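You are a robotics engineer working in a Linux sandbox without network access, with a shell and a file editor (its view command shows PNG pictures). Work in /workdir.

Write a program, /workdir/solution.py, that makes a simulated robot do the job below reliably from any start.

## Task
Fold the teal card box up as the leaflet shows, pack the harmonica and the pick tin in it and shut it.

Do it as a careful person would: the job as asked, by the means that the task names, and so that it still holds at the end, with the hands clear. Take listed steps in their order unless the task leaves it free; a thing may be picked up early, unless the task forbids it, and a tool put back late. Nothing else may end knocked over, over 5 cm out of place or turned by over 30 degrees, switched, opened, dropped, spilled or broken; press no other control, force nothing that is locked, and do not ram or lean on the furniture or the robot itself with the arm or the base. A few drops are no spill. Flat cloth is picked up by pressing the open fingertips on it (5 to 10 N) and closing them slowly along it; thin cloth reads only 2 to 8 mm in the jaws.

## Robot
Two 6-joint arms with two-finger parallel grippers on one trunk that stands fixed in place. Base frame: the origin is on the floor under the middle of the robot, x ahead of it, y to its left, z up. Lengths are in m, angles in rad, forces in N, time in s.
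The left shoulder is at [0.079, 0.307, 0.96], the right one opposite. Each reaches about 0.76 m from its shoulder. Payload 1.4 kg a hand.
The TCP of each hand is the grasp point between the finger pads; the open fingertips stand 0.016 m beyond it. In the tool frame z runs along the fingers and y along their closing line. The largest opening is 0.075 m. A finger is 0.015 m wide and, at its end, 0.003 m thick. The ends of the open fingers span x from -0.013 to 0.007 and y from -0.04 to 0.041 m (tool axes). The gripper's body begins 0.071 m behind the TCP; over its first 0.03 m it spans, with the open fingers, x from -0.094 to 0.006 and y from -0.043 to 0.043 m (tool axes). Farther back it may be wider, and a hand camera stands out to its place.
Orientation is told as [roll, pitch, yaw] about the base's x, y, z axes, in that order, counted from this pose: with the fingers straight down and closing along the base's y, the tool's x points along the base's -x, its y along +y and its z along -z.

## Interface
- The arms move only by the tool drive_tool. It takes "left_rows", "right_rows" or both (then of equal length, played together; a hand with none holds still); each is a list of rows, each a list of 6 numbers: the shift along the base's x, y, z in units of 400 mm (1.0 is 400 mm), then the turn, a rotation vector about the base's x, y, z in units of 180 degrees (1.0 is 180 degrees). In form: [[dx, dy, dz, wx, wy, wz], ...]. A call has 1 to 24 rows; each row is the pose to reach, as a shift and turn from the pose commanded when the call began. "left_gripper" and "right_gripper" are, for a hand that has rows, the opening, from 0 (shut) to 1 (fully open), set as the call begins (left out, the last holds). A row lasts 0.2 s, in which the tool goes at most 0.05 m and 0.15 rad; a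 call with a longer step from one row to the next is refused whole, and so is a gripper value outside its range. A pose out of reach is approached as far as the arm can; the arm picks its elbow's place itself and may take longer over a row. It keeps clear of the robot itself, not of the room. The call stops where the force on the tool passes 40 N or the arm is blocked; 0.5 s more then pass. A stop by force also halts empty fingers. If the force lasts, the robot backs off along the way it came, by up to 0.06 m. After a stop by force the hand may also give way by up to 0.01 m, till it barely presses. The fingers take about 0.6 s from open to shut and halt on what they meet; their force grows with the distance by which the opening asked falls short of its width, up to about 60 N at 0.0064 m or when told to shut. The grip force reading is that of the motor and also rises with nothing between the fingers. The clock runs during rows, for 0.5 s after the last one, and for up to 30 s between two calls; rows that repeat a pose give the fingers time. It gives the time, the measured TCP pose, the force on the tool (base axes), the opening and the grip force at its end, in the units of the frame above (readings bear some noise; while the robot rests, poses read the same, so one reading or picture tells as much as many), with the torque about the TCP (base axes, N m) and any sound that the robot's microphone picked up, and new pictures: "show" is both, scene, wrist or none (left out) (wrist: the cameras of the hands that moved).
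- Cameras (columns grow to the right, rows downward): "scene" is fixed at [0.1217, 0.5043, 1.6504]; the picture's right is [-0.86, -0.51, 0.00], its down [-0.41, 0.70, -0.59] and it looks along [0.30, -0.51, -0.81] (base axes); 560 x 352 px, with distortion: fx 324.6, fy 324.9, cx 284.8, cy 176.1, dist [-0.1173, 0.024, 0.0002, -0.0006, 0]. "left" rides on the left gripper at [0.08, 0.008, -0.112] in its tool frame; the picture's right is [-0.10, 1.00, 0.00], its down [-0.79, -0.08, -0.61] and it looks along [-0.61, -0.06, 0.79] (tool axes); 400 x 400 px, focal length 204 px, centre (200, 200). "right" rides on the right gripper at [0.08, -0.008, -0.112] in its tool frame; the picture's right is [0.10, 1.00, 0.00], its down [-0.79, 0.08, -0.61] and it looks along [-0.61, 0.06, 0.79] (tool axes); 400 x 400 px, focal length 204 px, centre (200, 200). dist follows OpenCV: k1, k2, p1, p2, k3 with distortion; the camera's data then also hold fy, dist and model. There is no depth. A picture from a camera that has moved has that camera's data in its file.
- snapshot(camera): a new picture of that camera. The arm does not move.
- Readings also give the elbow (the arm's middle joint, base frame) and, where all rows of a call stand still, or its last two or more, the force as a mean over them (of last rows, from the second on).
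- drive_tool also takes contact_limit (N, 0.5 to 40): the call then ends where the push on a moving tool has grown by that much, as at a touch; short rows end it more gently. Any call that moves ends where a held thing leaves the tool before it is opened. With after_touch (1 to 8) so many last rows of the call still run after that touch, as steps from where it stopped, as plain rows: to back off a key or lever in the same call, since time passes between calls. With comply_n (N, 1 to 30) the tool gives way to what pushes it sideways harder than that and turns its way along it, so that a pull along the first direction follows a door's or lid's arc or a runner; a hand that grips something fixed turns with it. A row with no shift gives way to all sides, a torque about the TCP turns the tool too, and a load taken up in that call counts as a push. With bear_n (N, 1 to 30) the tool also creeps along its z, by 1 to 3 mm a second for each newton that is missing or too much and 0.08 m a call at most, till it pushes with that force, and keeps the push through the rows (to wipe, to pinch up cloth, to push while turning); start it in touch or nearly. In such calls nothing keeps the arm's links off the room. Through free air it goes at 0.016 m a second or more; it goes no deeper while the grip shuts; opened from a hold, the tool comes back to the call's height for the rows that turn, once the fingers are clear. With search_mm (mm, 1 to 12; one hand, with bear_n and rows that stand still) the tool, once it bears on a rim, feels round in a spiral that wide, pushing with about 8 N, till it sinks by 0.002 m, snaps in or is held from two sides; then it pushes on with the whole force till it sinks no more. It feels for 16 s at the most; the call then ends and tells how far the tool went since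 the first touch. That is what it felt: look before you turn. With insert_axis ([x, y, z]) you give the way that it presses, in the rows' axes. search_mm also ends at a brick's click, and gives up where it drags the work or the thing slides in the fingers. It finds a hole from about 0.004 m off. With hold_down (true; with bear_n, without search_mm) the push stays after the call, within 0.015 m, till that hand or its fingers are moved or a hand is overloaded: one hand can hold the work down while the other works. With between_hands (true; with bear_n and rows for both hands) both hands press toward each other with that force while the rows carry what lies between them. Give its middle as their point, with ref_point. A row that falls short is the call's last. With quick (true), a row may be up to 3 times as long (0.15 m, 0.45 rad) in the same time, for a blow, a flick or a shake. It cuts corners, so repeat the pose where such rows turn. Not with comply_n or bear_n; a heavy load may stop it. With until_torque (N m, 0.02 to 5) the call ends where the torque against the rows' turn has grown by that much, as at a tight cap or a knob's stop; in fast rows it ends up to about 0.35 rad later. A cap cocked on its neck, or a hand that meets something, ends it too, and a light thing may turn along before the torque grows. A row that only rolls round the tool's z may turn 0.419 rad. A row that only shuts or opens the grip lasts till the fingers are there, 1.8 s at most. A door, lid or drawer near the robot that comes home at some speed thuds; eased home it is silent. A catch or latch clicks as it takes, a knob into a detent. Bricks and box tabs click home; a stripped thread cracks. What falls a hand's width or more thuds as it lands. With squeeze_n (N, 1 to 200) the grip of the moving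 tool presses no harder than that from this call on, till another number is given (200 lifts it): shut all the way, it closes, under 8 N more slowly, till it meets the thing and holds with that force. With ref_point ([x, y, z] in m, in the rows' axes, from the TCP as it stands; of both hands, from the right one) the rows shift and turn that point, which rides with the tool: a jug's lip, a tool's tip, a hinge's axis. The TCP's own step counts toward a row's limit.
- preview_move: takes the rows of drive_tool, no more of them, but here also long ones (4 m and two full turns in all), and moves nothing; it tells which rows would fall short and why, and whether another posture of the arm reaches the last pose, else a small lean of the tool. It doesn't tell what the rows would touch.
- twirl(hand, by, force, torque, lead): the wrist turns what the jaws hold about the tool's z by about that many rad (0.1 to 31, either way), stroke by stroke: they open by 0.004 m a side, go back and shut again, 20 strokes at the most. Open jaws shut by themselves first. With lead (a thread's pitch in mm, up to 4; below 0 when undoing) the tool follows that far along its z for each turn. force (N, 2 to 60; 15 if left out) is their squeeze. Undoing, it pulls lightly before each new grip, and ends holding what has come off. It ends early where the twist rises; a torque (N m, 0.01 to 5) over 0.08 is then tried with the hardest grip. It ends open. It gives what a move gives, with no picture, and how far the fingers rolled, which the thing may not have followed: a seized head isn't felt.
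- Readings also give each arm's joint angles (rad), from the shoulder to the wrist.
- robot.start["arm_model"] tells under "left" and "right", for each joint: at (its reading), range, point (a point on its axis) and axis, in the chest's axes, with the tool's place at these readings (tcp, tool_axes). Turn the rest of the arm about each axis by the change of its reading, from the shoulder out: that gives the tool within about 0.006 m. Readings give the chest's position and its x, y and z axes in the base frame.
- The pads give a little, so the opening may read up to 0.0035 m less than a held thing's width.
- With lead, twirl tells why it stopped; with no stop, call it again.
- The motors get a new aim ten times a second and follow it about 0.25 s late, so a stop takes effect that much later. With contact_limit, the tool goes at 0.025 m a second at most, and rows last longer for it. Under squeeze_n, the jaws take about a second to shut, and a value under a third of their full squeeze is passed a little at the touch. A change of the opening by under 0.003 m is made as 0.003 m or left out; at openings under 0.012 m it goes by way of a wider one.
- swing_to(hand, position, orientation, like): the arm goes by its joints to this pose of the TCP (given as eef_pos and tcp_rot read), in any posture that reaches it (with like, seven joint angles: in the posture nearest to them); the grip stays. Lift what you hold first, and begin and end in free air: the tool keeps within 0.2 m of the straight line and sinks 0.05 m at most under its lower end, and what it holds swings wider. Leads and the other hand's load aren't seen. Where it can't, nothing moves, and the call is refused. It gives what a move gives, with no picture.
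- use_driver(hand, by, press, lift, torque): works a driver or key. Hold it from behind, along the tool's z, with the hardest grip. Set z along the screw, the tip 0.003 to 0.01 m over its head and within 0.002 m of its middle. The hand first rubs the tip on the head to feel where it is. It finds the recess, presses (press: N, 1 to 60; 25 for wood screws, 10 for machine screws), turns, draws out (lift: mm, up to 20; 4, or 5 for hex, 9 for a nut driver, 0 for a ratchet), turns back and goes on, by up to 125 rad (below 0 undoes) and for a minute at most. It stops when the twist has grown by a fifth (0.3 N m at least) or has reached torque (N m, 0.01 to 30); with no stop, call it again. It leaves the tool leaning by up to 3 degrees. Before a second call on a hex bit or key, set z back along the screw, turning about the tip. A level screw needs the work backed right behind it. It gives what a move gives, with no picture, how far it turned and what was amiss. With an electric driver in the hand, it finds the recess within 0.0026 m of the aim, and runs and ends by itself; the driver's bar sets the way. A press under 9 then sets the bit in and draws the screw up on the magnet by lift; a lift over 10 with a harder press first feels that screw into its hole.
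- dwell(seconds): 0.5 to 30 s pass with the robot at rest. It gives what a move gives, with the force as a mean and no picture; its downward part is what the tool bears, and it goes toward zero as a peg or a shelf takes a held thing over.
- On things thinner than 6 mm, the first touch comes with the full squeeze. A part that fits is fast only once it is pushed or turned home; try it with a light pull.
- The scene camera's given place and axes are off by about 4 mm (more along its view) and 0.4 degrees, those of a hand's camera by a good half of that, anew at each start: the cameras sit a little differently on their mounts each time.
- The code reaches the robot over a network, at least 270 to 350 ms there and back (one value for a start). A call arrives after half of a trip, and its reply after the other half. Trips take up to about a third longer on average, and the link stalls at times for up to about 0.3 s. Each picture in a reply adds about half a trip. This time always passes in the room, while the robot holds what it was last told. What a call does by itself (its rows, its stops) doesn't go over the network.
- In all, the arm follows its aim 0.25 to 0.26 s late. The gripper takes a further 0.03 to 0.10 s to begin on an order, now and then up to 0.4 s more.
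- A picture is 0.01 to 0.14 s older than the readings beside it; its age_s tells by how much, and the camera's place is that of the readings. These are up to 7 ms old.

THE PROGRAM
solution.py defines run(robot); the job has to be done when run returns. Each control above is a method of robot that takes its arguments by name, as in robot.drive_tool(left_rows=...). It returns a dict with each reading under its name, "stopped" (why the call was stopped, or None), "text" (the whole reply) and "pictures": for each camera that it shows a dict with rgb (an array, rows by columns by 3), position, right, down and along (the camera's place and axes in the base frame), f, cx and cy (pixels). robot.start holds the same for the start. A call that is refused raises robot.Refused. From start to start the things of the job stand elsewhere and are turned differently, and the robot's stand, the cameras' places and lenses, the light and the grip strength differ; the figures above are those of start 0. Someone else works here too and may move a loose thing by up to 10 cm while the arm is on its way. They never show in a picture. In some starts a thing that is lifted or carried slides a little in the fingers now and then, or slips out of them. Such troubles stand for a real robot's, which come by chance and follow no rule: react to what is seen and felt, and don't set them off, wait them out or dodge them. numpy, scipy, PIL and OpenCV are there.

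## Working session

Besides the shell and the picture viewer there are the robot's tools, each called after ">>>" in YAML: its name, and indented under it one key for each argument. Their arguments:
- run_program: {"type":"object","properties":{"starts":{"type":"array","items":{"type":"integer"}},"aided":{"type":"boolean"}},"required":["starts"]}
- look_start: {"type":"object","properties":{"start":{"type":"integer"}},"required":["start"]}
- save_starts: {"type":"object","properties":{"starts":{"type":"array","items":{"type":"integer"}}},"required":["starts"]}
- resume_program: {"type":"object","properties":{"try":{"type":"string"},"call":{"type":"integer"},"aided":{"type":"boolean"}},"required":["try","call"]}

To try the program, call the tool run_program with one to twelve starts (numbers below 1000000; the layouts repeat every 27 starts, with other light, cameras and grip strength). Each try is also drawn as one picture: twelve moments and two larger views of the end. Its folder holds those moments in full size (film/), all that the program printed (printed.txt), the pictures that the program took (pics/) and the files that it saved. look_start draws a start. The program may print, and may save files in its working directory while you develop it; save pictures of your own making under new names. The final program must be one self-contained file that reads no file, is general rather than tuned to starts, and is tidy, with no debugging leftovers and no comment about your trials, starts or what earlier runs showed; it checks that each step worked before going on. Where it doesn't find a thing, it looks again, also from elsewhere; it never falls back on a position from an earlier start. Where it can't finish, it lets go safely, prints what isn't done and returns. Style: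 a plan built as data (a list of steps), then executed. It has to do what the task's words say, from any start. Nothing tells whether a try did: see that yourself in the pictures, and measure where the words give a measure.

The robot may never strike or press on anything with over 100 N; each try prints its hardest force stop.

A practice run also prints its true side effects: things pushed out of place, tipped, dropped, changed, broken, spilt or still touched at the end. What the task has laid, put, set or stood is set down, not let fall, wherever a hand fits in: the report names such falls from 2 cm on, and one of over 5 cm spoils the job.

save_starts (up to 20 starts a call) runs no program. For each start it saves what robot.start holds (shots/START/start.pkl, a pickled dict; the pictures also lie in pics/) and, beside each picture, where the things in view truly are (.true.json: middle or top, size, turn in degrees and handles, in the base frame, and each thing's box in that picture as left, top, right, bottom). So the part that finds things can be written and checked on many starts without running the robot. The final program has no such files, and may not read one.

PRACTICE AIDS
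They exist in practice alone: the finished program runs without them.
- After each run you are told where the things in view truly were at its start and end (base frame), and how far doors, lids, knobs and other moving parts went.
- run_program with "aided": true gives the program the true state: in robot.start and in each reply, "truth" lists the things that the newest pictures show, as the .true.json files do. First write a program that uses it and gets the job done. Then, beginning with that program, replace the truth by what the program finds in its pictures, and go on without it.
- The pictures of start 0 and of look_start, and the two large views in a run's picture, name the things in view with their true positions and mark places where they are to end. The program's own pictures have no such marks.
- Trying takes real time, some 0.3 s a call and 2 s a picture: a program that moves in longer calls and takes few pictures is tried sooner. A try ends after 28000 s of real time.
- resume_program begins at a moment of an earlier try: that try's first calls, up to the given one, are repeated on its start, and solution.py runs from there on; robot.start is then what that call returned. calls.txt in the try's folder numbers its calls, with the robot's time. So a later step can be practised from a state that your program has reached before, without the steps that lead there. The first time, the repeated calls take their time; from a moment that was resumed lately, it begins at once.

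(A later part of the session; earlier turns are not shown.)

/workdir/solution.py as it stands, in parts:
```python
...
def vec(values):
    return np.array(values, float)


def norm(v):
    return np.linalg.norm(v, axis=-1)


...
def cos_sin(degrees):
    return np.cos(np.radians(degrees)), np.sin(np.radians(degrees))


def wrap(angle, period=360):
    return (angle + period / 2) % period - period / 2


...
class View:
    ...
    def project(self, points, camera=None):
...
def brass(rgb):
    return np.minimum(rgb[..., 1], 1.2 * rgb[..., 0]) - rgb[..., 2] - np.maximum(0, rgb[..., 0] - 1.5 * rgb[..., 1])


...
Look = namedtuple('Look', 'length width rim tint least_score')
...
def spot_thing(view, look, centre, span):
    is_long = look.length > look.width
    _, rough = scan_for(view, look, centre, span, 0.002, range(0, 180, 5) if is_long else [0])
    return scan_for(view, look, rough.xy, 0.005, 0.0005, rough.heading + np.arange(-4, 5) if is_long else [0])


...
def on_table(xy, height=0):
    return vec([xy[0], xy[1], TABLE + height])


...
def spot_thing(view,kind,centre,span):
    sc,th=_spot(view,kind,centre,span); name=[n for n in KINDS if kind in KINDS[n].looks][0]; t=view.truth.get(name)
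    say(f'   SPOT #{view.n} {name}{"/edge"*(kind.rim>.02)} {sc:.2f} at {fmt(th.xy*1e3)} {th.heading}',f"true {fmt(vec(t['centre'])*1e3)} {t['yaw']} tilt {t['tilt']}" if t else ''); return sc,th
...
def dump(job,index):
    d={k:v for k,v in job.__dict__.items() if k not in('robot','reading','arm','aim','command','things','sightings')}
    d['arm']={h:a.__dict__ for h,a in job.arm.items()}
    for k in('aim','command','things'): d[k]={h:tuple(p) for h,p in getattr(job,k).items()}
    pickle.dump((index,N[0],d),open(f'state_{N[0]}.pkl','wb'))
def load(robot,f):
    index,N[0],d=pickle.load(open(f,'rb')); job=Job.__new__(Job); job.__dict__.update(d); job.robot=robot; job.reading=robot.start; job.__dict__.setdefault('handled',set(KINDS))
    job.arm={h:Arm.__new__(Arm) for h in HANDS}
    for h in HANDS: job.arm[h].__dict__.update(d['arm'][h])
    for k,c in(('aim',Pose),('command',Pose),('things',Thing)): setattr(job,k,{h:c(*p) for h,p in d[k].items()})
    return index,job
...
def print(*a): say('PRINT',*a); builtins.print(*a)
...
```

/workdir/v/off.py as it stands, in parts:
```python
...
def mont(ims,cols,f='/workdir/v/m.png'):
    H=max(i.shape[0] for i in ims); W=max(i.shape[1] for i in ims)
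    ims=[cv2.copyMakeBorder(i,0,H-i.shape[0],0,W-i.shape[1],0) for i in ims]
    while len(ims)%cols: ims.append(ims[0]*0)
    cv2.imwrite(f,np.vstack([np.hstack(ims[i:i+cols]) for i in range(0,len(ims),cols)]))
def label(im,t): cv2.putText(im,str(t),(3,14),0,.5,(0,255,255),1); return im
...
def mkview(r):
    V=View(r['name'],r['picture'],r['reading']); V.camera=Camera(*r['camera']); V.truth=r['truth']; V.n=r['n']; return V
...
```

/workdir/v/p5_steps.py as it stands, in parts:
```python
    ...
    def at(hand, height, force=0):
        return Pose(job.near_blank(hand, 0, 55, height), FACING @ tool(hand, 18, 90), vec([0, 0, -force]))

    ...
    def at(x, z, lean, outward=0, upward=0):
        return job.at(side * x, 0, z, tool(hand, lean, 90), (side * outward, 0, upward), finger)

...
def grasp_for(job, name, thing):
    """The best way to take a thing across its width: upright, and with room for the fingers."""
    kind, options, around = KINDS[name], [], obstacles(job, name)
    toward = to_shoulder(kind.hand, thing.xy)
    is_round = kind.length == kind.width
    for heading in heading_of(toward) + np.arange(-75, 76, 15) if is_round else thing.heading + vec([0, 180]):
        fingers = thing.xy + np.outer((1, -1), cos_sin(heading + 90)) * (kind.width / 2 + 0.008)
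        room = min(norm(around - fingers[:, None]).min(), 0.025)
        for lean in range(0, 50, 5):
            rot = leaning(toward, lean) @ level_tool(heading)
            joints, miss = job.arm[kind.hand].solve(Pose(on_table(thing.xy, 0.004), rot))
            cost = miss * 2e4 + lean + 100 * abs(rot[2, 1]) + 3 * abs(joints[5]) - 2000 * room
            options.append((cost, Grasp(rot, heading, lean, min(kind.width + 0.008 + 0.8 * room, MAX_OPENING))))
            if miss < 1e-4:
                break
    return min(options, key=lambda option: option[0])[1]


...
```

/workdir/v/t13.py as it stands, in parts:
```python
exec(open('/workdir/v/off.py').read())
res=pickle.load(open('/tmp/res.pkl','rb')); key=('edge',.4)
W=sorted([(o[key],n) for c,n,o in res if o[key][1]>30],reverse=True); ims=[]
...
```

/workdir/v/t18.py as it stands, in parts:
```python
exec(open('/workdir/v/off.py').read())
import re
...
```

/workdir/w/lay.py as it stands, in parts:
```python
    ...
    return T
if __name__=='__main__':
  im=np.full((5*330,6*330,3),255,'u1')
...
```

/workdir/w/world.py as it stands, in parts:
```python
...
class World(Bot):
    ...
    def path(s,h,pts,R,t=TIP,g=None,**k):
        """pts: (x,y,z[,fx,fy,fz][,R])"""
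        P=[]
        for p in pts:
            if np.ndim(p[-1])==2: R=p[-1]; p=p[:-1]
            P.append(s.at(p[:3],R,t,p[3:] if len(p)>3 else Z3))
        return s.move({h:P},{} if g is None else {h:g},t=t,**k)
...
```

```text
truly, at the end (base frame, m): teal card box middle [0.479, 0.043, 0.751], turned -84.0 degrees; harmonica middle [0.532, 0.288, 0.76], turned 143.0 degrees; teal card box inside top [0.481, 0.043, 0.753], turned -84.0 degrees; pick tin middle [0.535, -0.269, 0.759], turned -92.0 degrees; teal card box left side middle [0.468, 0.153, 0.751], turned to -0.0 degrees (shut 90.0, open 0.0); teal card box left back ear middle [0.547, 0.161, 0.751], turned to 0.0 degrees (shut 90.0, open 0.0); teal card box left front ear middle [0.386, 0.144, 0.751], turned to -0.0 degrees (shut 90.0, open 0.0); teal card box left lid wing middle [0.626, 0.158, 0.751], turned to 0.0 degrees (shut 90.0, open 0.0); orange t-shirt middle [0.734, 0.369, 0.784], its own corners (two of the hem, then the upper outer ends) [[0.814, 0.374, 0.751], [0.743, 0.361, 0.751], [0.681, 0.464, 0.751], [0.788, 0.308, 0.751]], the middle of its top edge [0.654, 0.381, 0.76], 17% lying open; teal card box right front ear middle [0.408, -0.075, 0.751], turned to -0.0 degrees (shut 90.0, open 0.0); red plug middle [0.612, -0.441, 0.757], turned 90.0 degrees; teal card box right side middle [0.49, -0.066, 0.751], turned to -0.0 degrees (shut 90.0, open 0.0); teal card box back wall middle [0.559, 0.051, 0.751], turned to -0.0 degrees (shut 90.0, open 0.0); red plug middle [0.612, -0.483, 0.757], turned 90.0 degrees; teal card box front wall middle [0.399, 0.035, 0.751], turned to -0.0 degrees (shut 90.0, open 0.0); teal card box wall top middle [0.373, 0.032, 0.751], turned to -0.0 degrees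 (shut 90.0, open 0.0)
truly, parts that move: teal card box left front ear turns from 90 (shut) to 0 (open) degrees: -0 at the start, -0 to -0 on the way, -0 at the end; teal card box right front ear turns from 90 (shut) to 0 (open) degrees: -0 at the start, -0 to -0 on the way, -0 at the end; teal card box inner wall turns from 90 (shut) to 0 (open) degrees: -0 at the start, -0 to -0 on the way, -0 at the end; teal card box wall top turns from 90 (shut) to 0 (open) degrees: -0 at the start, -0 to -0 on the way, -0 at the end; teal card box front wall turns from 90 (shut) to 0 (open) degrees: -0 at the start, -0 to -0 on the way, -0 at the end; teal card box left side turns from 90 (shut) to 0 (open) degrees: -0 at the start, -0 to -0 on the way, -0 at the end; teal card box right side turns from 90 (shut) to 0 (open) degrees: -0 at the start, -0 to -0 on the way, -0 at the end; teal card box left back ear turns from 90 (shut) to 0 (open) degrees: 0 at the start, 0 to 0 on the way, 0 at the end
CRASH ValueError('zero-size array to reduction operation minimum which has no identity')

start 1119: the program ran to its end; ended at 73 s after 50 calls; force stops 0; side effects: none; picture: runs/117_start1119/film.png
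truly, at the start (base frame, m): teal card box middle [0.479, 0.043, 0.751], turned -84.0 degrees; harmonica middle [0.532, 0.288, 0.76], turned 143.0 degrees; teal card box inside top [0.481, 0.043, 0.753], turned -84.0 degrees; pick tin middle [0.535, -0.269, 0.759], turned -92.0 degrees; red plug middle [0.612, -0.441, 0.757], turned 90.0 degrees; red plug middle [0.612, -0.483, 0.757], turned 90.0 degrees; green plug middle [0.612, -0.524, 0.757], turned 90.0 degrees; green plug middle [0.612, -0.566, 0.757], turned 90.0 degrees; teal card box left front ear middle [0.386, 0.144, 0.751], turned to -0.0 degrees (shut 90.0, open 0.0)
truly, at the end (base frame, m): teal card box middle [0.479, 0.043, 0.751], turned -84.0 degrees; harmonica middle [0.532, 0.288, 0.76], turned 143.0 degrees; teal card box inside top [0.481, 0.043, 0.753], turned -84.0 degrees; pick tin middle [0.535, -0.269, 0.759], turned -92.0 degrees; teal card box left side middle [0.468, 0.153, 0.751], turned to -0.0 degrees (shut 90.0, open 0.0); teal card box left back ear middle [0.547, 0.161, 0.751], turned to 0.0 degrees (shut 90.0, open 0.0); teal card box left front ear middle [0.386, 0.144, 0.751], turned to -0.0 degrees (shut 90.0, open 0.0); teal card box left lid wing middle [0.626, 0.158, 0.751], turned to 0.0 degrees (shut 90.0, open 0.0); orange t-shirt middle [0.734, 0.369, 0.784], its own corners (two of the hem, then the upper outer ends) [[0.814, 0.374, 0.751], [0.743, 0.361, 0.751], [0.681, 0.464, 0.751], [0.788, 0.308, 0.751]], the middle of its top edge [0.654, 0.381, 0.76], 17% lying open; teal card box right front ear middle [0.408, -0.075, 0.751], turned to -0.0 degrees (shut 90.0, open 0.0); red plug middle [0.612, -0.441, 0.757], turned 90.0 degrees; teal card box right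 side middle [0.49, -0.066, 0.751], turned to -0.0 degrees (shut 90.0, open 0.0); teal card box back wall middle [0.559, 0.051, 0.751], turned to -0.0 degrees (shut 90.0, open 0.0); red plug middle [0.612, -0.483, 0.757], turned 90.0 degrees; teal card box front wall middle [0.399, 0.035, 0.751], turned to -0.0 degrees (shut 90.0, open 0.0); teal card box wall top middle [0.373, 0.032, 0.751], turned to -0.0 degrees (shut 90.0, open 0.0)
truly, parts that move: teal card box left front ear turns from 90 (shut) to 0 (open) degrees: -0 at the start, -0 to -0 on the way, -0 at the end; teal card box left side turns from 90 (shut) to 0 (open) degrees: -0 at the start, -0 to -0 on the way, -0 at the end; teal card box left back ear turns from 90 (shut) to 0 (open) degrees: 0 at the start, 0 to 0 on the way, 0 at the end; teal card box front wall turns from 90 (shut) to 0 (open) degrees: -0 at the start, -0 to -0 on the way, -0 at the end; teal card box wall top turns from 90 (shut) to 0 (open) degrees: -0 at the start, -0 to -0 on the way, -0 at the end; teal card box inner wall turns from 90 (shut) to 0 (open) degrees: -0 at the start, -0 to -0 on the way, -0 at the end; teal card box back wall turns from 90 (shut) to 0 (open) degrees: -0 at the start, -0 to -0 on the way, -0 at the end; teal card box left lid wing turns from 90 (shut) to 0 (open) degrees: 0 at the start, 0 to 0 on the way, 0 at the end
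CRASH ValueError('zero-size array to reduction operation minimum which has no identity')

start 1091: the program ran to its end; ended at 67 s after 50 calls; force stops 0; side effects: none; picture: runs/117_start1091/film.png
truly, at the start (base frame, m): teal card box middle [0.505, 0.017, 0.751], turned -152.0 degrees; harmonica middle [0.491, 0.293, 0.76], turned -26.0 degrees; teal card box inside top [0.506, 0.015, 0.753], turned -152.0 degrees; pick tin middle [0.475, -0.259, 0.759], turned -88.0 degrees; teal card box right front ear middle [0.369, 0.037, 0.751], turned to -0.0 degrees (shut 90.0, open 0.0); teal card box inner wall middle [0.441, 0.134, 0.751], turned to -0.0 degrees (shut 90.0, open 0.0); teal card box wall top middle [0.454, 0.111, 0.751], turned to -0.0 degrees (shut 90.0, open 0.0); teal card box front wall middle [0.467, 0.087, 0.751], turned to -0.0 degrees (shut 90.0, open 0.0); teal card box right side middle [0.408, -0.036, 0.751], turned to -0.0 degrees (shut 90.0, open 0.0); teal card box left front ear middle [0.563, 0.141, 0.751], turned to -0.0 degrees (shut 90.0, open 0.0); teal card box right back ear middle [0.446, -0.106, 0.751], turned to 0.0 degrees (shut 90.0, open 0.0); teal card box back wall middle [0.543, -0.054, 0.751], turned to -0.0 degrees (shut 90.0, open 0.0); teal card box left side middle [0.602, 0.069, 0.751], turned to -0.0 degrees (shut 90.0, open 0.0); teal card box right lid wing middle [0.492, -0.169, 0.751], turned to 0.0 degrees (shut 90.0, open 0.0); teal card box left back ear middle [0.639, -0.002, 0.751], turned to 0.0 degrees (shut 90.0, open 0.0); teal card box lid middle [0.578, -0.12, 0.751], turned to -0.0 degrees (shut 90.0, open 0.0)
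truly, at the end (base frame, m): teal card box middle [0.505, 0.017, 0.751], turned -152.0 degrees; harmonica middle [0.491, 0.293, 0.76], turned -26.0 degrees; teal card box inside top [0.506, 0.015, 0.753], turned -152.0 degrees; pick tin middle [0.475, -0.259, 0.759], turned -88.0 degrees; teal card box inner wall middle [0.441, 0.134, 0.751], turned to -0.0 degrees (shut 90.0, open 0.0); teal card box right lid wing middle [0.492, -0.169, 0.751], turned to 0.0 degrees (shut 90.0, open 0.0); teal card box left front ear middle [0.563, 0.141, 0.751], turned to -0.0 degrees (shut 90.0, open 0.0); teal card box wall top middle [0.454, 0.111, 0.751], turned to -0.0 degrees (shut 90.0, open 0.0); teal card box right back ear middle [0.446, -0.106, 0.751], turned to 0.0 degrees (shut 90.0, open 0.0); orange t-shirt middle [0.735, 0.369, 0.784], its own corners (two of the hem, then the upper outer ends) [[0.814, 0.373, 0.751], [0.744, 0.361, 0.751], [0.681, 0.464, 0.751], [0.788, 0.307, 0.751]], the middle of its top edge [0.654, 0.381, 0.76], 17% lying open; teal card box front wall middle [0.467, 0.087, 0.751], turned to -0.0 degrees (shut 90.0, open 0.0); teal card box right side middle [0.408, -0.036, 0.751], turned to -0.0 degrees (shut 90.0, open 0.0); red plug middle [0.612, -0.441, 0.757], turned 90.0 degrees; teal card box left side middle [0.602, 0.069, 0.751], turned to -0.0 degrees (shut 90.0, open 0.0); teal card box lid flap middle [0.612, -0.182, 0.751], turned to 0.0 degrees (shut 90.0, open 0.0); red plug middle [0.612, -0.483, 0.757], turned 90.0 degrees
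truly, parts that move: teal card box right front ear turns from 90 (shut) to 0 (open) degrees: -0 at the start, -0 to -0 on the way, -0 at the end; teal card box inner wall turns from 90 (shut) to 0 (open) degrees: -0 at the start, -0 to -0 on the way, -0 at the end; teal card box wall top turns from 90 (shut) to 0 (open) degrees: -0 at the start, -0 to -0 on the way, -0 at the end; teal card box front wall turns from 90 (shut) to 0 (open) degrees: -0 at the start, -0 to -0 on the way, -0 at the end; teal card box right side turns from 90 (shut) to 0 (open) degrees: -0 at the start, -0 to -0 on the way, -0 at the end; teal card box left front ear turns from 90 (shut) to 0 (open) degrees: -0 at the start, -0 to -0 on the way, -0 at the end; teal card box right back ear turns from 90 (shut) to 0 (open) degrees: 0 at the start, 0 to 0 on the way, 0 at the end; teal card box back wall turns from 90 (shut) to 0 (open) degrees: -0 at the start, -0 to -0 on the way, -0 at the end
CRASH ValueError('zero-size array to reduction operation minimum which has no identity')

start 1080: the program ran to its end; ended at 64 s after 50 calls; force stops 0; side effects: none; picture: runs/117_start1080/film.png
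truly, at the start (base frame, m): teal card box middle [0.449, -0.129, 0.751], turned -131.0 degrees; harmonica middle [0.522, 0.126, 0.76], turned -89.0 degrees; teal card box inside top [0.451, -0.13, 0.753], turned -131.0 degrees; pick tin middle [0.477, -0.379, 0.759], turned -96.0 degrees; teal card box right back ear middle [0.438, -0.264, 0.751], turned to 0.0 degrees (shut 90.0, open 0.0); teal card box right side middle [0.377, -0.212, 0.751], turned to -0.0 degrees (shut 90.0, open 0.0); teal card box right lid wing middle [0.504, -0.307, 0.751], turned to 0.0 degrees (shut 90.0, open 0.0); teal card box right front ear middle [0.315, -0.158, 0.751], turned to -0.0 degrees (shut 90.0, open 0.0)
truly, at the end (base frame, m): teal card box middle [0.449, -0.129, 0.751], turned -131.0 degrees; harmonica middle [0.522, 0.126, 0.76], turned -89.0 degrees; teal card box inside top [0.451, -0.13, 0.753], turned -131.0 degrees; pick tin middle [0.477, -0.379, 0.759], turned -96.0 degrees; teal card box right side middle [0.377, -0.212, 0.751], turned to -0.0 degrees (shut 90.0, open 0.0); teal card box right back ear middle [0.438, -0.264, 0.751], turned to 0.0 degrees (shut 90.0, open 0.0); teal card box right front ear middle [0.315, -0.158, 0.751], turned to -0.0 degrees (shut 90.0, open 0.0); teal card box right lid wing middle [0.504, -0.307, 0.751], turned to 0.0 degrees (shut 90.0, open 0.0); teal card box back wall middle [0.51, -0.181, 0.751], turned to -0.0 degrees (shut 90.0, open 0.0); orange t-shirt middle [0.735, 0.269, 0.784], its own corners (two of the hem, then the upper outer ends) [[0.814, 0.273, 0.751], [0.744, 0.261, 0.751], [0.681, 0.364, 0.751], [0.788, 0.207, 0.751]], the middle of its top edge [0.654, 0.281, 0.76], 17% lying open; teal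 card box lid middle [0.567, -0.23, 0.751], turned to -0.0 degrees (shut 90.0, open 0.0); teal card box front wall middle [0.389, -0.076, 0.751], turned to -0.0 degrees (shut 90.0, open 0.0); teal card box wall top middle [0.368, -0.059, 0.751], turned to -0.0 degrees (shut 90.0, open 0.0); teal card box inner wall middle [0.348, -0.041, 0.751], turned to -0.0 degrees (shut 90.0, open 0.0); teal card box lid flap middle [0.62, -0.276, 0.751], turned to 0.0 degrees (shut 90.0, open 0.0); teal card box left front ear middle [0.459, 0.008, 0.751], turned to -0.0 degrees (shut 90.0, open 0.0)
truly, parts that move: teal card box right back ear turns from 90 (shut) to 0 (open) degrees: 0 at the start, 0 to 0 on the way, 0 at the end; teal card box right side turns from 90 (shut) to 0 (open) degrees: -0 at the start, -0 to -0 on the way, -0 at the end; teal card box right lid wing turns from 90 (shut) to 0 (open) degrees: 0 at the start, 0 to 0 on the way, 0 at the end; teal card box right front ear turns from 90 (shut) to 0 (open) degrees: -0 at the start, -0 to -0 on the way, -0 at the end; teal card box left front ear turns from 90 (shut) to 0 (open) degrees: -0 at the start, -0 to -0 on the way, -0 at the end; teal card box inner wall turns from 90 (shut) to 0 (open) degrees: -0 at the start, -0 to -0 on the way, -0 at the end; teal card box wall top turns from 90 (shut) to 0 (open) degrees: -0 at the start, -0 to -0 on the way, -0 at the end; teal card box left side turns from 90 (shut) to 0 (open) degrees: -0 at the start, -0 to -0 on the way, -0 at the end
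CRASH ValueError('zero-size array to reduction operation minimum which has no identity')

start 1095: the program ran to its end; ended at 69 s after 50 calls; force stops 0; side effects: none; picture: runs/117_start1095/film.png
truly, at the start (base frame, m): teal card box middle [0.483, -0.065, 0.751], turned -66.0 degrees; harmonica middle [0.505, 0.283, 0.76], turned 7.0 degrees; teal card box inside top [0.484, -0.064, 0.753], turned -66.0 degrees; pick tin middle [0.502, -0.263, 0.759], turned -94.0 degrees; teal card box left front ear middle [0.362, 0.002, 0.751], turned to -0.0 degrees (shut 90.0, open 0.0); teal card box left side middle [0.438, 0.035, 0.751], turned to -0.0 degrees (shut 90.0, open 0.0); teal card box left back ear middle [0.51, 0.068, 0.751], turned to 0.0 degrees (shut 90.0, open 0.0); teal card box front wall middle [0.409, -0.098, 0.751], turned to -0.0 degrees (shut 90.0, open 0.0); teal card box wall top middle [0.385, -0.109, 0.751], turned to -0.0 degrees (shut 90.0, open 0.0); teal card box inner wall middle [0.361, -0.12, 0.751], turned to -0.0 degrees (shut 90.0, open 0.0); teal card box left lid wing middle [0.586, 0.09, 0.751], turned to 0.0 degrees (shut 90.0, open 0.0); teal card box back wall middle [0.556, -0.032, 0.751], turned to -0.0 degrees (shut 90.0, open 0.0); teal card box lid middle [0.624, -0.002, 0.751], turned to -0.0 degrees (shut 90.0, open 0.0); teal card box right front ear middle [0.452, -0.199, 0.751], turned to -0.0 degrees (shut 90.0, open 0.0); teal card box right side middle [0.528, -0.166, 0.751], turned to -0.0 degrees (shut 90.0, open 0.0); red plug middle [0.612, -0.483, 0.757], turned 90.0 degrees
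truly, at the end (base frame, m): teal card box middle [0.483, -0.065, 0.751], turned -66.0 degrees; harmonica middle [0.505, 0.283, 0.76], turned 7.0 degrees; teal card box inside top [0.484, -0.064, 0.753], turned -66.0 degrees; pick tin middle [0.502, -0.263, 0.759], turned -94.0 degrees; teal card box right front ear middle [0.452, -0.199, 0.751], turned to -0.0 degrees (shut 90.0, open 0.0); teal card box inner wall middle [0.361, -0.12, 0.751], turned to -0.0 degrees (shut 90.0, open 0.0); teal card box wall top middle [0.385, -0.109, 0.751], turned to -0.0 degrees (shut 90.0, open 0.0); orange t-shirt middle [0.735, 0.369, 0.784], its own corners (two of the hem, then the upper outer ends) [[0.814, 0.373, 0.751], [0.744, 0.361, 0.751], [0.681, 0.464, 0.751], [0.788, 0.307, 0.751]], the middle of its top edge [0.654, 0.381, 0.76], 17% lying open; teal card box front wall middle [0.409, -0.098, 0.751], turned to -0.0 degrees (shut 90.0, open 0.0); teal card box right side middle [0.528, -0.166, 0.751], turned to -0.0 degrees (shut 90.0, open 0.0); teal card box left lid wing middle [0.586, 0.09, 0.751], turned to 0.0 degrees (shut 90.0, open 0.0); teal card box left back ear middle [0.51, 0.068, 0.751], turned to 0.0 degrees (shut 90.0, open 0.0); red plug middle [0.612, -0.441, 0.757], turned 90.0 degrees; teal card box left side middle [0.438, 0.035, 0.751], turned to -0.0 degrees (shut 90.0, open 0.0); red plug middle [0.612, -0.483, 0.757], turned 90.0 degrees; green plug middle [0.612, -0.524, 0.757], turned 90.0 degrees
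truly, parts that move: teal card box left front ear turns from 90 (shut) to 0 (open) degrees: -0 at the start, -0 to -0 on the way, -0 at the end; teal card box left side turns from 90 (shut) to 0 (open) degrees: -0 at the start, -0 to -0 on the way, -0 at the end; teal card box left back ear turns from 90 (shut) to 0 (open) degrees: 0 at the start, 0 to 0 on the way, 0 at the end; teal card box front wall turns from 90 (shut) to 0 (open) degrees: -0 at the start, -0 to -0 on the way, -0 at the end; teal card box wall top turns from 90 (shut) to 0 (open) degrees: -0 at the start, -0 to -0 on the way, -0 at the end; teal card box inner wall turns from 90 (shut) to 0 (open) degrees: -0 at the start, -0 to -0 on the way, -0 at the end; teal card box left lid wing turns from 90 (shut) to 0 (open) degrees: 0 at the start, 0 to 0 on the way, 0 at the end; teal card box back wall turns from 90 (shut) to 0 (open) degrees: -0 at the start, -0 to -0 on the way, -0 at the end
CRASH ValueError('zero-size array to reduction operation minimum which has no identity')

start 1097: the program ran to its end; ended at 67 s after 50 calls; force stops 0; side effects: none; picture: runs/117_start1097/film.png
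truly, at the start (base frame, m): teal card box middle [0.425, 0.056, 0.751], turned -95.0 degrees; harmonica middle [0.44, 0.288, 0.76], turned 178.0 degrees; teal card box inside top [0.427, 0.056, 0.753], turned -95.0 degrees; pick tin middle [0.453, -0.138, 0.759], turned -65.0 degrees; teal card box right front ear middle [0.334, -0.046, 0.751], turned to -0.0 degrees (shut 90.0, open 0.0); teal card box right side middle [0.416, -0.053, 0.751], turned to -0.0 degrees (shut 90.0, open 0.0); teal card box front wall middle [0.345, 0.063, 0.751], turned to -0.0 degrees (shut 90.0, open 0.0); teal card box wall top middle [0.318, 0.066, 0.751], turned to -0.0 degrees (shut 90.0, open 0.0); teal card box inner wall middle [0.292, 0.068, 0.751], turned to -0.0 degrees (shut 90.0, open 0.0); teal card box left front ear middle [0.353, 0.173, 0.751], turned to -0.0 degrees (shut 90.0, open 0.0); teal card box right back ear middle [0.495, -0.06, 0.751], turned to 0.0 degrees (shut 90.0, open 0.0); teal card box left side middle [0.435, 0.166, 0.751], turned to -0.0 degrees (shut 90.0, open 0.0); teal card box back wall middle [0.505, 0.049, 0.751], turned to -0.0 degrees (shut 90.0, open 0.0); teal card box right lid wing middle [0.574, -0.056, 0.751], turned to 0.0 degrees (shut 90.0, open 0.0); teal card box left back ear middle [0.514, 0.159, 0.751], turned to 0.0 degrees (shut 90.0, open 0.0); teal card box lid middle [0.58, 0.043, 0.751], turned to -0.0 degrees (shut 90.0, open 0.0)
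truly, at the end (base frame, m): teal card box middle [0.425, 0.056, 0.751], turned -95.0 degrees; harmonica middle [0.44, 0.288, 0.76], turned 178.0 degrees; teal card box inside top [0.427, 0.056, 0.753], turned -95.0 degrees; pick tin middle [0.453, -0.138, 0.759], turned -65.0 degrees; teal card box left side middle [0.435, 0.166, 0.751], turned to -0.0 degrees (shut 90.0, open 0.0); teal card box left back ear middle [0.514, 0.159, 0.751], turned to 0.0 degrees (shut 90.0, open 0.0); teal card box left front ear middle [0.353, 0.173, 0.751], turned to -0.0 degrees (shut 90.0, open 0.0); orange t-shirt middle [0.685, 0.469, 0.784], its own corners (two of the hem, then the upper outer ends) [[0.764, 0.473, 0.751], [0.694, 0.461, 0.751], [0.631, 0.564, 0.751], [0.738, 0.407, 0.751]], the middle of its top edge [0.604, 0.481, 0.76], 17% lying open; teal card box left lid wing middle [0.591, 0.141, 0.751], turned to 0.0 degrees (shut 90.0, open 0.0); green plug middle [0.562, -0.424, 0.757], turned 90.0 degrees; green plug middle [0.562, -0.466, 0.757], turned 90.0 degrees; teal card box right front ear middle [0.334, -0.046, 0.751], turned to -0.0 degrees (shut 90.0, open 0.0); teal card box right side middle [0.416, -0.053, 0.751], turned to -0.0 degrees (shut 90.0, open 0.0); teal card box back wall middle [0.505, 0.049, 0.751], turned to -0.0 degrees (shut 90.0, open 0.0); teal card box front wall middle [0.345, 0.063, 0.751], turned to -0.0 degrees (shut 90.0, open 0.0); teal card box wall top middle [0.318, 0.066, 0.751], turned to -0.0 degrees (shut 90.0, open 0.0)
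truly, parts that move: teal card box right front ear turns from 90 (shut) to 0 (open) degrees: -0 at the start, -0 to -0 on the way, -0 at the end; teal card box right side turns from 90 (shut) to 0 (open) degrees: -0 at the start, -0 to -0 on the way, -0 at the end; teal card box front wall turns from 90 (shut) to 0 (open) degrees: -0 at the start, -0 to -0 on the way, -0 at the end; teal card box wall top turns from 90 (shut) to 0 (open) degrees: -0 at the start, -0 to -0 on the way, -0 at the end; teal card box inner wall turns from 90 (shut) to 0 (open) degrees: -0 at the start, -0 to -0 on the way, -0 at the end; teal card box left front ear turns from 90 (shut) to 0 (open) degrees: -0 at the start, -0 to -0 on the way, -0 at the end; teal card box right back ear turns from 90 (shut) to 0 (open) degrees: 0 at the start, 0 to 0 on the way, 0 at the end; teal card box left side turns from 90 (shut) to 0 (open) degrees: -0 at the start, -0 to -0 on the way, -0 at the end
CRASH ValueError('zero-size array to reduction operation minimum which has no identity')
```

```bash
cd /workdir; cp v/final_112.py solution.py
sed -i 's/room = min(norm(around - fingers\[:, None\]).min(), 0.025)/room = norm(around - fingers[:, None]).min(initial=0.025)/' v/p5_steps.py; grep -n "room = " v/p5_steps.py
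cat > v/t19.py <<'E'
# dataset: (tag, record, centre, span, true xy, true yaw)
exec(open('/workdir/v/off.py').read())
D=[]
R=pickle.load(open('/tmp/spotviews.pkl','rb'))
for d in sorted(glob.glob('/workdir/runs/117*')):
    for r in pickle.load(open(d+'/rec.pkl','rb')):
        if r['kind']=='view' and r['step'].startswith('far'): r['run']=os.path.basename(d); r['what']='harmonica'; R.append(r)
for r in R:
    if r['what']!='harmonica' or not r['truth']: continue
    t=r['truth'].get('harmonica'); far=r['step'].startswith(('far','find')) or abs(r['reading'][r['name']+'_eef_pos'][2]-.96)<.025
    if t and t['tilt']>20: continue
    c=vec([.45,.2 if r['name']=='left' else -.2]); span=.28
    if not far and t: c=vec(t['centre'][:2])+[.01,-.013]; span=.12
    vis=False
    if t:
        v=mkview(r); pts=on_table(t['centre'][:2],.014)+np.outer(np.linspace(-.05,.05,7),[*cos_sin(t['yaw']),0])
        vis=np.isfinite(v.at(v.teal,v.project(pts))).mean()>.8 and abs(vec(t['centre'][:2])-c).max()<span
    D.append(dict(r=r,far=far,c=c,span=span,t=t,vis=vis))
pickle.dump(D,open('/tmp/hd.pkl','wb'))
from collections import Counter
print(Counter((d['far'],d['vis']) for d in D))
E
python3 v/t19.py
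cat > v/t20.py <<'E'
exec(open('/workdir/v/off.py').read())
from multiprocessing import Pool
D=pickle.load(open('/tmp/hd.pkl','rb'))
def mk(k,t0): return lambda rgb: np.maximum(brass(rgb),k*(rgb.mean(-1)-t0))
V={'base':Look(.1,.027,.014,brass,0),'g1.5/200':Look(.1,.027,.014,mk(1.5,200),0),'g2/215':Look(.1,.027,.014,mk(2,215),0),'g3/225':Look(.1,.027,.014,mk(3,225),0),
   'cover':Look(.092,.025,.018,lambda rgb:1.5*(rgb.mean(-1)-190),0)}
def one(a):
    i,gain=a; d=D[i]; r=dict(d['r']); p=r['picture']=dict(r['picture'])
    if gain!=1:
        im=p['rgb'].astype('f4'); p['rgb']=cv2.GaussianBlur(np.clip(im*gain,0,255),(0,0),.8).astype('u1')
    v=mkview(r); o={}
    for k,look in V.items():
        s,th=spot_thing(v,look,d['c'],d['span']); t=d['t']
        o[k]=(float(s),norm(th.xy-t['centre'][:2])*1e3 if t else 999,abs(wrap(th.heading-t['yaw'],180)) if t else 90,th.xy)
    return i,gain,o
def report(res):
  for gain in sorted({g for _,g,_ in res}):
    for far in (True,False):
        for k in res[0][2]:
            S=[(o[k],D[i]) for i,g,o in res if g==gain and D[i]['far']==far]
            hit=vec([x[:3] for x,d in S if d['vis'] and x[1]<25]); wrong=sorted([round(x[0],2) for x,d in S if x[1]>35])[::-1]
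            print(gain,'far ' if far else 'near',f'{k:9}',f"{len(hit)}/{sum(d['vis'] for x,d in S)}",'score',np.percentile(hit[:,0],[0,5,15,50]).round(2),'mm',np.percentile(hit[:,1],[50,95]).round(1),'deg',np.percentile(hit[:,2],[50,95,100]).round(0),'wrong',wrong[:5])
if __name__=='__main__':
    t=time.time(); res=Pool(2).map(one,[(i,g) for g in(1,1.25) for i in range(len(D))]); pickle.dump(res,open('/tmp/res.pkl','wb')); report(res); print(time.time()-t)
E
OMP_NUM_THREADS=1 timeout 570 python3 v/t20.py
```

```text
531:        room = norm(around - fingers[:, None]).min(initial=0.025)
Counter({(False, np.True_): 143, (True, np.True_): 142, (True, np.False_): 21, (False, np.False_): 4})
```

```bash
cd /workdir; pkill -f t20.py; cat > /tmp/q.py <<'E'
exec(open('/workdir/v/t20.py').read().split("if __name__")[0])
for i in (0,5,20):
    t=time.time(); one((i,1)); print(D[i]['far'],time.time()-t)
E
OMP_NUM_THREADS=1 timeout 200 python3 /tmp/q.py; free -m; uptime
```

```text
True 6.226990699768066
True 7.095923900604248
False 2.340299129486084
               total        used        free      shared  buff/cache   available
Mem:            3984         377        3276          13         583        3607
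Swap:              0           0           0
 10:41:06 up 18:05,  0 users,  load average: 1.50, 1.75, 1.29
```

```bash
cd /workdir; sed -i "s#,'g3/225':Look(.1,.027,.014,mk(3,225),0),#,#; s#for g in(1,1.25) for i in range(len(D))#for g in(1,1.25) for i in range(len(D)) if (g==1 and (D[i]['far'] or i%2)) or (g>1 and i%3==0)#" v/t20.py; OMP_NUM_THREADS=1 OPENBLAS_NUM_THREADS=1 python3 v/t20.py
```

```text
Still running in the background as job /tmp/bash_jobs.1000/97f65cbfcd38 (pid 21195).
```

```bash
cat /tmp/bash_jobs.1000/97f65cbfcd38/stdout /tmp/bash_jobs.1000/97f65cbfcd38/stderr
```

```text
1 far  base      117/142 score [0.2  0.25 0.35 0.51] mm [ 7.9 18.7] deg [ 1. 13. 21.] wrong [0.62, 0.56, 0.47, 0.47, 0.38]
1 far  g1.5/200  136/142 score [0.24 0.32 0.41 0.56] mm [ 7.5 16.2] deg [ 1.  5. 21.] wrong [0.69, 0.67, 0.65, 0.47, 0.38]
1 far  g2/215    134/142 score [0.22 0.27 0.38 0.55] mm [ 7.4 16.8] deg [ 1.  5. 21.] wrong [0.64, 0.61, 0.55, 0.47, 0.38]
1 far  cover     133/142 score [0.19 0.23 0.29 0.44] mm [ 7.2 16. ] deg [ 1.  5. 11.] wrong [1.04, 0.43, 0.27, 0.25, 0.24]
1 near base      73/73 score [0.38 0.49 0.51 0.61] mm [ 6.5 18.8] deg [1. 1. 2.] wrong []
1 near g1.5/200  73/73 score [0.48 0.5  0.57 0.64] mm [ 6.1 18.8] deg [1. 1. 2.] wrong []
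1 near g2/215    73/73 score [0.42 0.5  0.56 0.63] mm [ 6.5 18.8] deg [1. 1. 2.] wrong []
1 near cover     71/73 score [0.13 0.18 0.21 0.27] mm [ 6.7 19.8] deg [1. 4. 7.] wrong [0.24]
1.25 far  base      34/49 score [0.24 0.26 0.29 0.45] mm [ 9.4 21.2] deg [ 1. 15. 18.] wrong [0.51, 0.28, 0.27, 0.26, 0.26]
1.25 far  g1.5/200  46/49 score [0.24 0.32 0.37 0.51] mm [ 6.7 15.2] deg [ 1.  5. 12.] wrong [0.67, 0.28, 0.26, 0.25, 0.25]
1.25 far  g2/215    48/49 score [0.24 0.29 0.34 0.5 ] mm [ 6.7 15.2] deg [ 1.  6. 12.] wrong [0.66, 0.28, 0.25, 0.25, 0.18]
1.25 far  cover     47/49 score [0.19 0.22 0.26 0.43] mm [ 7.  16.9] deg [ 1.  3. 11.] wrong [0.4, 0.22, 0.21, 0.19, 0.18]
1.25 near base      49/49 score [0.26 0.35 0.42 0.55] mm [ 5.7 19. ] deg [1. 2. 4.] wrong []
1.25 near g1.5/200  49/49 score [0.45 0.47 0.5  0.59] mm [ 6.3 19.3] deg [1. 2. 4.] wrong []
1.25 near g2/215    49/49 score [0.45 0.46 0.49 0.58] mm [ 5.6 19.3] deg [1. 2. 4.] wrong []
1.25 near cover     48/49 score [0.15 0.17 0.24 0.3 ] mm [ 7.3 19.2] deg [1. 4. 5.] wrong [0.16]
838.606983423233
```

```bash
cd /workdir; cat > v/t21.py <<'E'
exec(open('/workdir/v/off.py').read())
D=pickle.load(open('/tmp/hd.pkl','rb')); res=pickle.load(open('/tmp/res.pkl','rb')); key=sys.argv[1]
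def crop(i,xy,txt):
    r=D[i]['r']; v=mkview(r); p=np.clip(v.project(on_table(xy,.014)).astype(int),0,399)
    im=cv2.copyMakeBorder(r['picture']['rgb'][...,::-1].astype('u1'),80,80,80,80,0)[p[1]:p[1]+160,p[0]:p[0]+160].copy(); cv2.circle(im,(80,80),3,(0,255,0))
    return label(im[::-1,::-1].copy(),txt)
W=sorted([(o[key][0],i,o[key]) for i,g,o in res if g==1 and o[key][1]>25],key=lambda a:-a[0])[:8]
L=sorted([(o[key][0],i,o[key]) for i,g,o in res if g==1 and o[key][1]<25 and D[i]['vis']],key=lambda a:a[0])[:16]
mont([crop(i,x[3],f"{D[i]['r']['run'][9:]} {s:.2f} {x[1]:.0f} {x[2]:.0f}") for s,i,x in W+L],8)
for s,i,x in W: print(D[i]['r']['run'],D[i]['r']['step'],D[i]['vis'],round(s,2),x[3],D[i]['t'] and D[i]['t']['centre'])
by={}
for i,g,o in res:
    r=D[i]['r']
    if g==1 and r['step'].startswith('far'): by.setdefault(r['run'][9:],[]).append(f"{o['base'][0]:.2f}{'x' if o['base'][1]>25 else ' '}/{o[key][0]:.2f}{'x' if o[key][1]>25 else ' '}")
for k,v in by.items(): print(k,*v)
E
python3 v/t21.py g1.5/200
```

```text
099_start69 find the harmonica True 0.69 [0.466 0.285] [0.505, 0.283, 0.76]
107_start177 find the harmonica True 0.67 [0.46  0.288] [0.505, 0.283, 0.76]
104_start150 find the harmonica True 0.65 [0.459 0.288] [0.505, 0.283, 0.76]
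107_start204 find the harmonica True 0.47 [0.465 0.287] [0.505, 0.283, 0.76]
117_start1095 far harmonica 0.47,0.33,80 True 0.38 [0.459 0.299] [0.505, 0.283, 0.76]
069_start13 find the harmonica False 0.28 [ 0.694 -0.081] [0.412, 0.285, 0.76]
114_start295 find the harmonica False 0.27 [0.706 0.445] [0.54, 0.378, 0.76]
117_start1159 far harmonica 0.4,0.06,0 False 0.27 [0.712 0.439] [0.54, 0.378, 0.76]
1080 0.37 /0.37  0.45 /0.45  0.20x/0.20x 0.19 /0.19  0.45 /0.45  0.46 /0.46  0.21x/0.21x
1091 0.19x/0.63  0.32 /0.82  0.43 /0.54  0.24x/0.40  0.27x/0.41  0.56 /0.56  0.44 /0.44 
1092 0.44 /0.57  0.56 /0.65  0.43 /0.44  0.24x/0.25  0.30x/0.40  0.53 /0.54  0.50 /0.50 
1095 0.37 /0.51  0.58 /0.73  0.43 /0.43  0.20 /0.53  0.29x/0.35  0.24 /0.24  0.38x/0.38x
1097 0.53 /0.53  0.26x/0.26x 0.45 /0.45  0.30 /0.57  0.29x/0.37  0.31 /0.31  0.55 /0.55 
1105 0.21x/0.27  0.24x/0.41  0.50 /0.74  0.24x/0.33  0.25x/0.25x 0.64 /0.82  0.54 /0.56 
1108 0.35 /0.82  0.55 /0.74  0.41 /0.58  0.18x/0.46  0.28 /0.52  0.55 /0.63  0.60 /0.65 
1113 0.24 /0.24  0.45 /0.45  0.23x/0.23x 0.24x/0.24x 0.24 /0.37  0.53 /0.53  0.23x/0.23x
1119 0.25 /0.44  0.55 /0.68  0.35 /0.49  0.22x/0.32  0.30x/0.45  0.53 /0.55  0.56 /0.56 
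1132 0.40 /0.42  0.55 /0.55  0.49 /0.60  0.23x/0.23x 0.23x/0.23x 0.55 /0.56  0.52 /0.52 
1159 0.37 /0.49  0.56 /0.56  0.45 /0.61  0.43 /0.56  0.27x/0.27x 0.59 /0.59  0.56 /0.56 
295 0.24x/0.28  0.22x/0.43  0.21 /0.59  0.25x/0.34  0.26x/0.26x 0.37 /0.75  0.54 /0.61 
```

View /workdir/v/m.png

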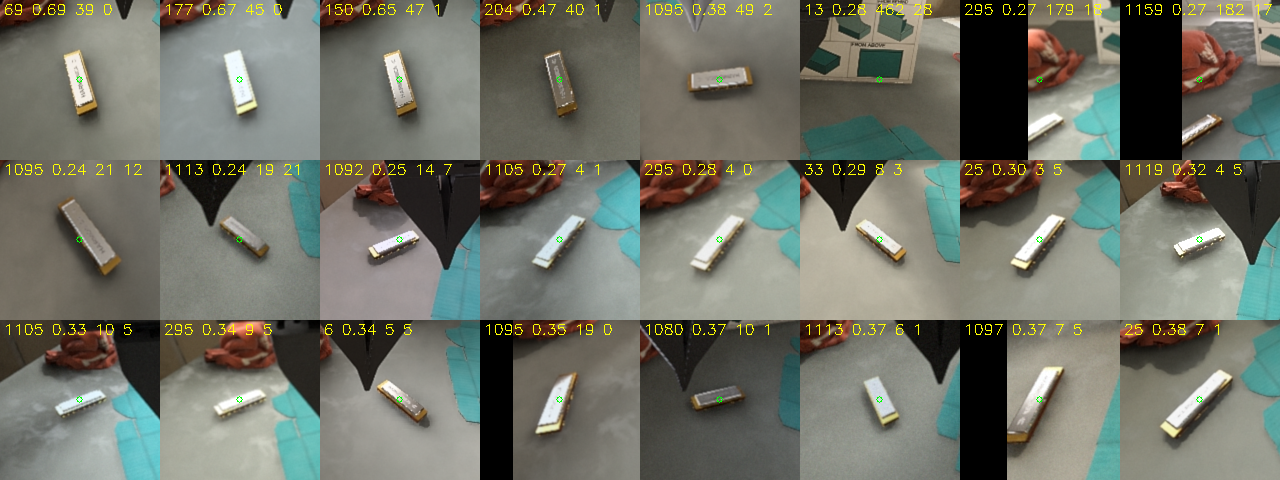

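```bash
cd /workdir; python3 - <<'E'
exec(open('/workdir/v/off.py').read())
D=pickle.load(open('/tmp/hd.pkl','rb')); res=pickle.load(open('/tmp/res.pkl','rb')); key='g1.5/200'
for i,g,o in res:
    r=D[i]['r']; x=o[key]
    if g==1 and D[i]['t'] and x[0]>.3 and (r['run'][9:] in('69','177','150','204','1095') or x[1]>16):
        print(r['run'],r['n'],r['step'][:28],f'{x[0]:.2f}',np.round((x[3]-D[i]['t']['centre'][:2])*1e3),vec(r['reading']['left_joint angles']).round(2),vec(r['reading']['left_eef_pos']).round(3),r['picture'].get('age_s'))
E
grep -n -A4 "find the harmonica" runs/107_start177/log.txt | head -20; grep -A3 -m2 "adjusted\|calibrated" runs/107_start177/log.txt; grep "SPOT" runs/107_start177/log.txt; sed -n '/def swing/,/^    def /p' v/p1_arms.py
```

```text
099_start37 242 pack the harmonica 0.77 [15. -6.] [ 0.15  0.33  0.    1.46  1.25  1.55 -0.09] [0.395 0.25  0.97 ] 0.033
099_start37 251 pack the harmonica 0.65 [17. -6.] [ 0.76  0.78  0.    1.24  1.19  1.58 -0.43] [0.36  0.042 0.858] 0.055
099_start69 44 find the harmonica 0.69 [-39.   2.] [ 0.17  0.3   0.    1.51  1.07  1.54 -0.05] [0.425 0.235 0.971] 0.13
099_start69 265 pack the harmonica 0.67 [-21.   4.] [0.04 0.76 0.   1.3  0.96 1.58 0.1 ] [0.491 0.279 0.846] 0.117
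104_start150 44 find the harmonica 0.65 [-46.   5.] [ 0.17  0.3   0.    1.5   1.08  1.54 -0.05] [0.425 0.236 0.971] 0.024
104_start150 260 pack the harmonica 0.69 [-21.   6.] [0.03 0.84 0.   1.16 1.03 1.57 0.11] [0.508 0.283 0.846] 0.045
107_start175 277 pack the harmonica 0.64 [-16.   7.] [-0.04  0.48  0.    1.77  0.82  1.56  0.69] [0.416 0.284 0.846] 0.048
107_start177 44 find the harmonica 0.67 [-45.   5.] [ 0.18  0.3   0.    1.5   1.09  1.54 -0.04] [0.423 0.234 0.971] 0.113
107_start177 252 pack the harmonica 0.82 [-22.   6.] [0.03 0.84 0.   1.15 1.04 1.58 0.13] [0.507 0.28  0.848] 0.111
107_start188 58 clear the harmonica away 0.61 [-11.  13.] [0.06 0.65 0.   1.46 0.98 1.53 0.06] [0.448 0.268 0.855] 0.027
107_start204 44 find the harmonica 0.47 [-40.   4.] [ 0.18  0.31  0.    1.49  1.09  1.54 -0.05] [0.424 0.232 0.972] 0.031
107_start204 250 pack the harmonica 0.59 [-20.   6.] [0.04 0.75 0.   1.3  0.98 1.57 0.1 ] [0.489 0.279 0.849] 0.036
107_start204 259 pack the harmonica 0.69 [-16.  -2.] [ 0.79  0.77  0.    1.24  1.03  1.57 -0.41] [0.378 0.002 0.856] 0.026
117_start1095 38 far harmonica 0.41,0.24,10 0.51 [-18.   2.] [ 0.18  0.29  0.    1.5   1.08  1.55 -0.05] [0.424 0.233 0.975] 0.044
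117_start1095 40 far harmonica 0.49,0.22,0 0.73 [-16.   4.] [0.18 0.65 0.   0.96 1.25 1.55 0.12] [0.503 0.212 0.975] 0.016
117_start1095 42 far harmonica 0.4,0.3,50 0.43 [-20.   9.] [ 0.09  0.19  0.    1.62  1.07  1.53 -0.84] [0.416 0.295 0.977] 0.027
117_start1095 44 far harmonica 0.36,0.15,-20 0.53 [-23.  -2.] [0.4  0.17 0.   1.66 1.04 1.58 0.7 ] [0.37  0.138 0.974] 0.016
117_start1095 46 far harmonica 0.4,0.06,0 0.35 [-19.  -3.] [0.6  0.51 0.   1.18 1.17 1.61 0.55] [0.407 0.044 0.978] 0.041
117_start1095 50 far harmonica 0.47,0.33,80 0.38 [-46.  16.] [ 0.02  0.4   0.    1.38  1.13  1.52 -1.42] [0.486 0.326 0.975] 0.038
36:== [40] find the harmonica (real 180s)
37-#41 83s r 190,-248,178 aim 189,-250,180 f 0,0,0 w0.0 | 
38-  !! {'left reach': '3@0/1 [ 0.5   0.87  0.72  1.1   1.24 -0.7 ]'}
39-#42 84s l -67,72,174 aim -66,73,180 f 0,0,0 w0.0 | 
40-#43 86s swing l 406,241,950 
calibrated 16 of 16 (468,-66,294.1)  [72.0s]
   left [-1.2  1.6 -0.1  4.7 -0.4  1. ] [-0.5 -1.6  0. ]
   right [ 0.6 -0.4  1.3  1.6  1.7  1. ] [ 2.1 -1.1 -1.6]
   err [-15.4  -1.    0.1]
--
adjusted (466,-65,294.2)  touch z [np.float64(-1.3), np.float64(-1.0)] errs [3.2 2.3 0.8 1.  1.3 1.6 1.6 1.1 1.1 1.3 0.7 1.  0.7 0.9 1.2 1.4] [16.2s]
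   left [-1.2  0.7  0.2  5.2 -0.4  1.1] [-0.3 -1.4  4.5]
   right [ 0.7 -0.5  1.5  1.5  1.7  1. ] [ 2.2 -1.1 -2. ]
  !! {'left reach': '3@11/12 [ 0.5   0.87  0.72  1.1   1.24 -0.7 ]'}
   SPOT #44 harmonica 0.47 at 460,288 7 true 505,283,760 7.0 tilt 0
   SPOT #48 pick tin 1.10 at 487,-262 0 true 502,-263,759 -94.0 tilt 0
   SPOT #250 harmonica 0.52 at 483,289 8 true 505,283,760 7.0 tilt 0
   SPOT #252 harmonica 0.50 at 485,289 7 true 505,283,760 7.0 tilt 0
   SPOT #259 harmonica 0.57 at 365,14 114 true 382,17,763 -66.0 tilt 0
   SPOT #265 pick tin 1.00 at 472,-282 0 true 474,-294,759 -95.0 tilt 0
   SPOT #267 pick tin 1.01 at 444,-312 0 true 458,-312,759 -94.0 tilt 0
   SPOT #269 pick tin 1.07 at 444,-310 0 true 458,-312,759 -94.0 tilt 0
   SPOT #276 pick tin 1.25 at 347,-46 0 true 358,-48,762 -44.0 tilt 0
    def swing(self, hand, pose):
        """Goes to a pose through free air; tells whether the robot would."""
        command, = self.arm[hand].commands([pose], EASY_POSTURE)
        angles = Rotation.from_matrix(command.rot @ DOWN).as_euler('xyz')
        try:
            self.call('swing_to', hand=hand, position=command.point.tolist(), orientation=angles.tolist())
        except self.robot.Refused:
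            return False
        self.command[hand], self.aim[hand] = command, pose
        self.adrift.discard(hand)
        if self.reading['stopped']:
            self.lose_track()
        return not self.reading['stopped']

    def lose_track(self, hands=HANDS):
```

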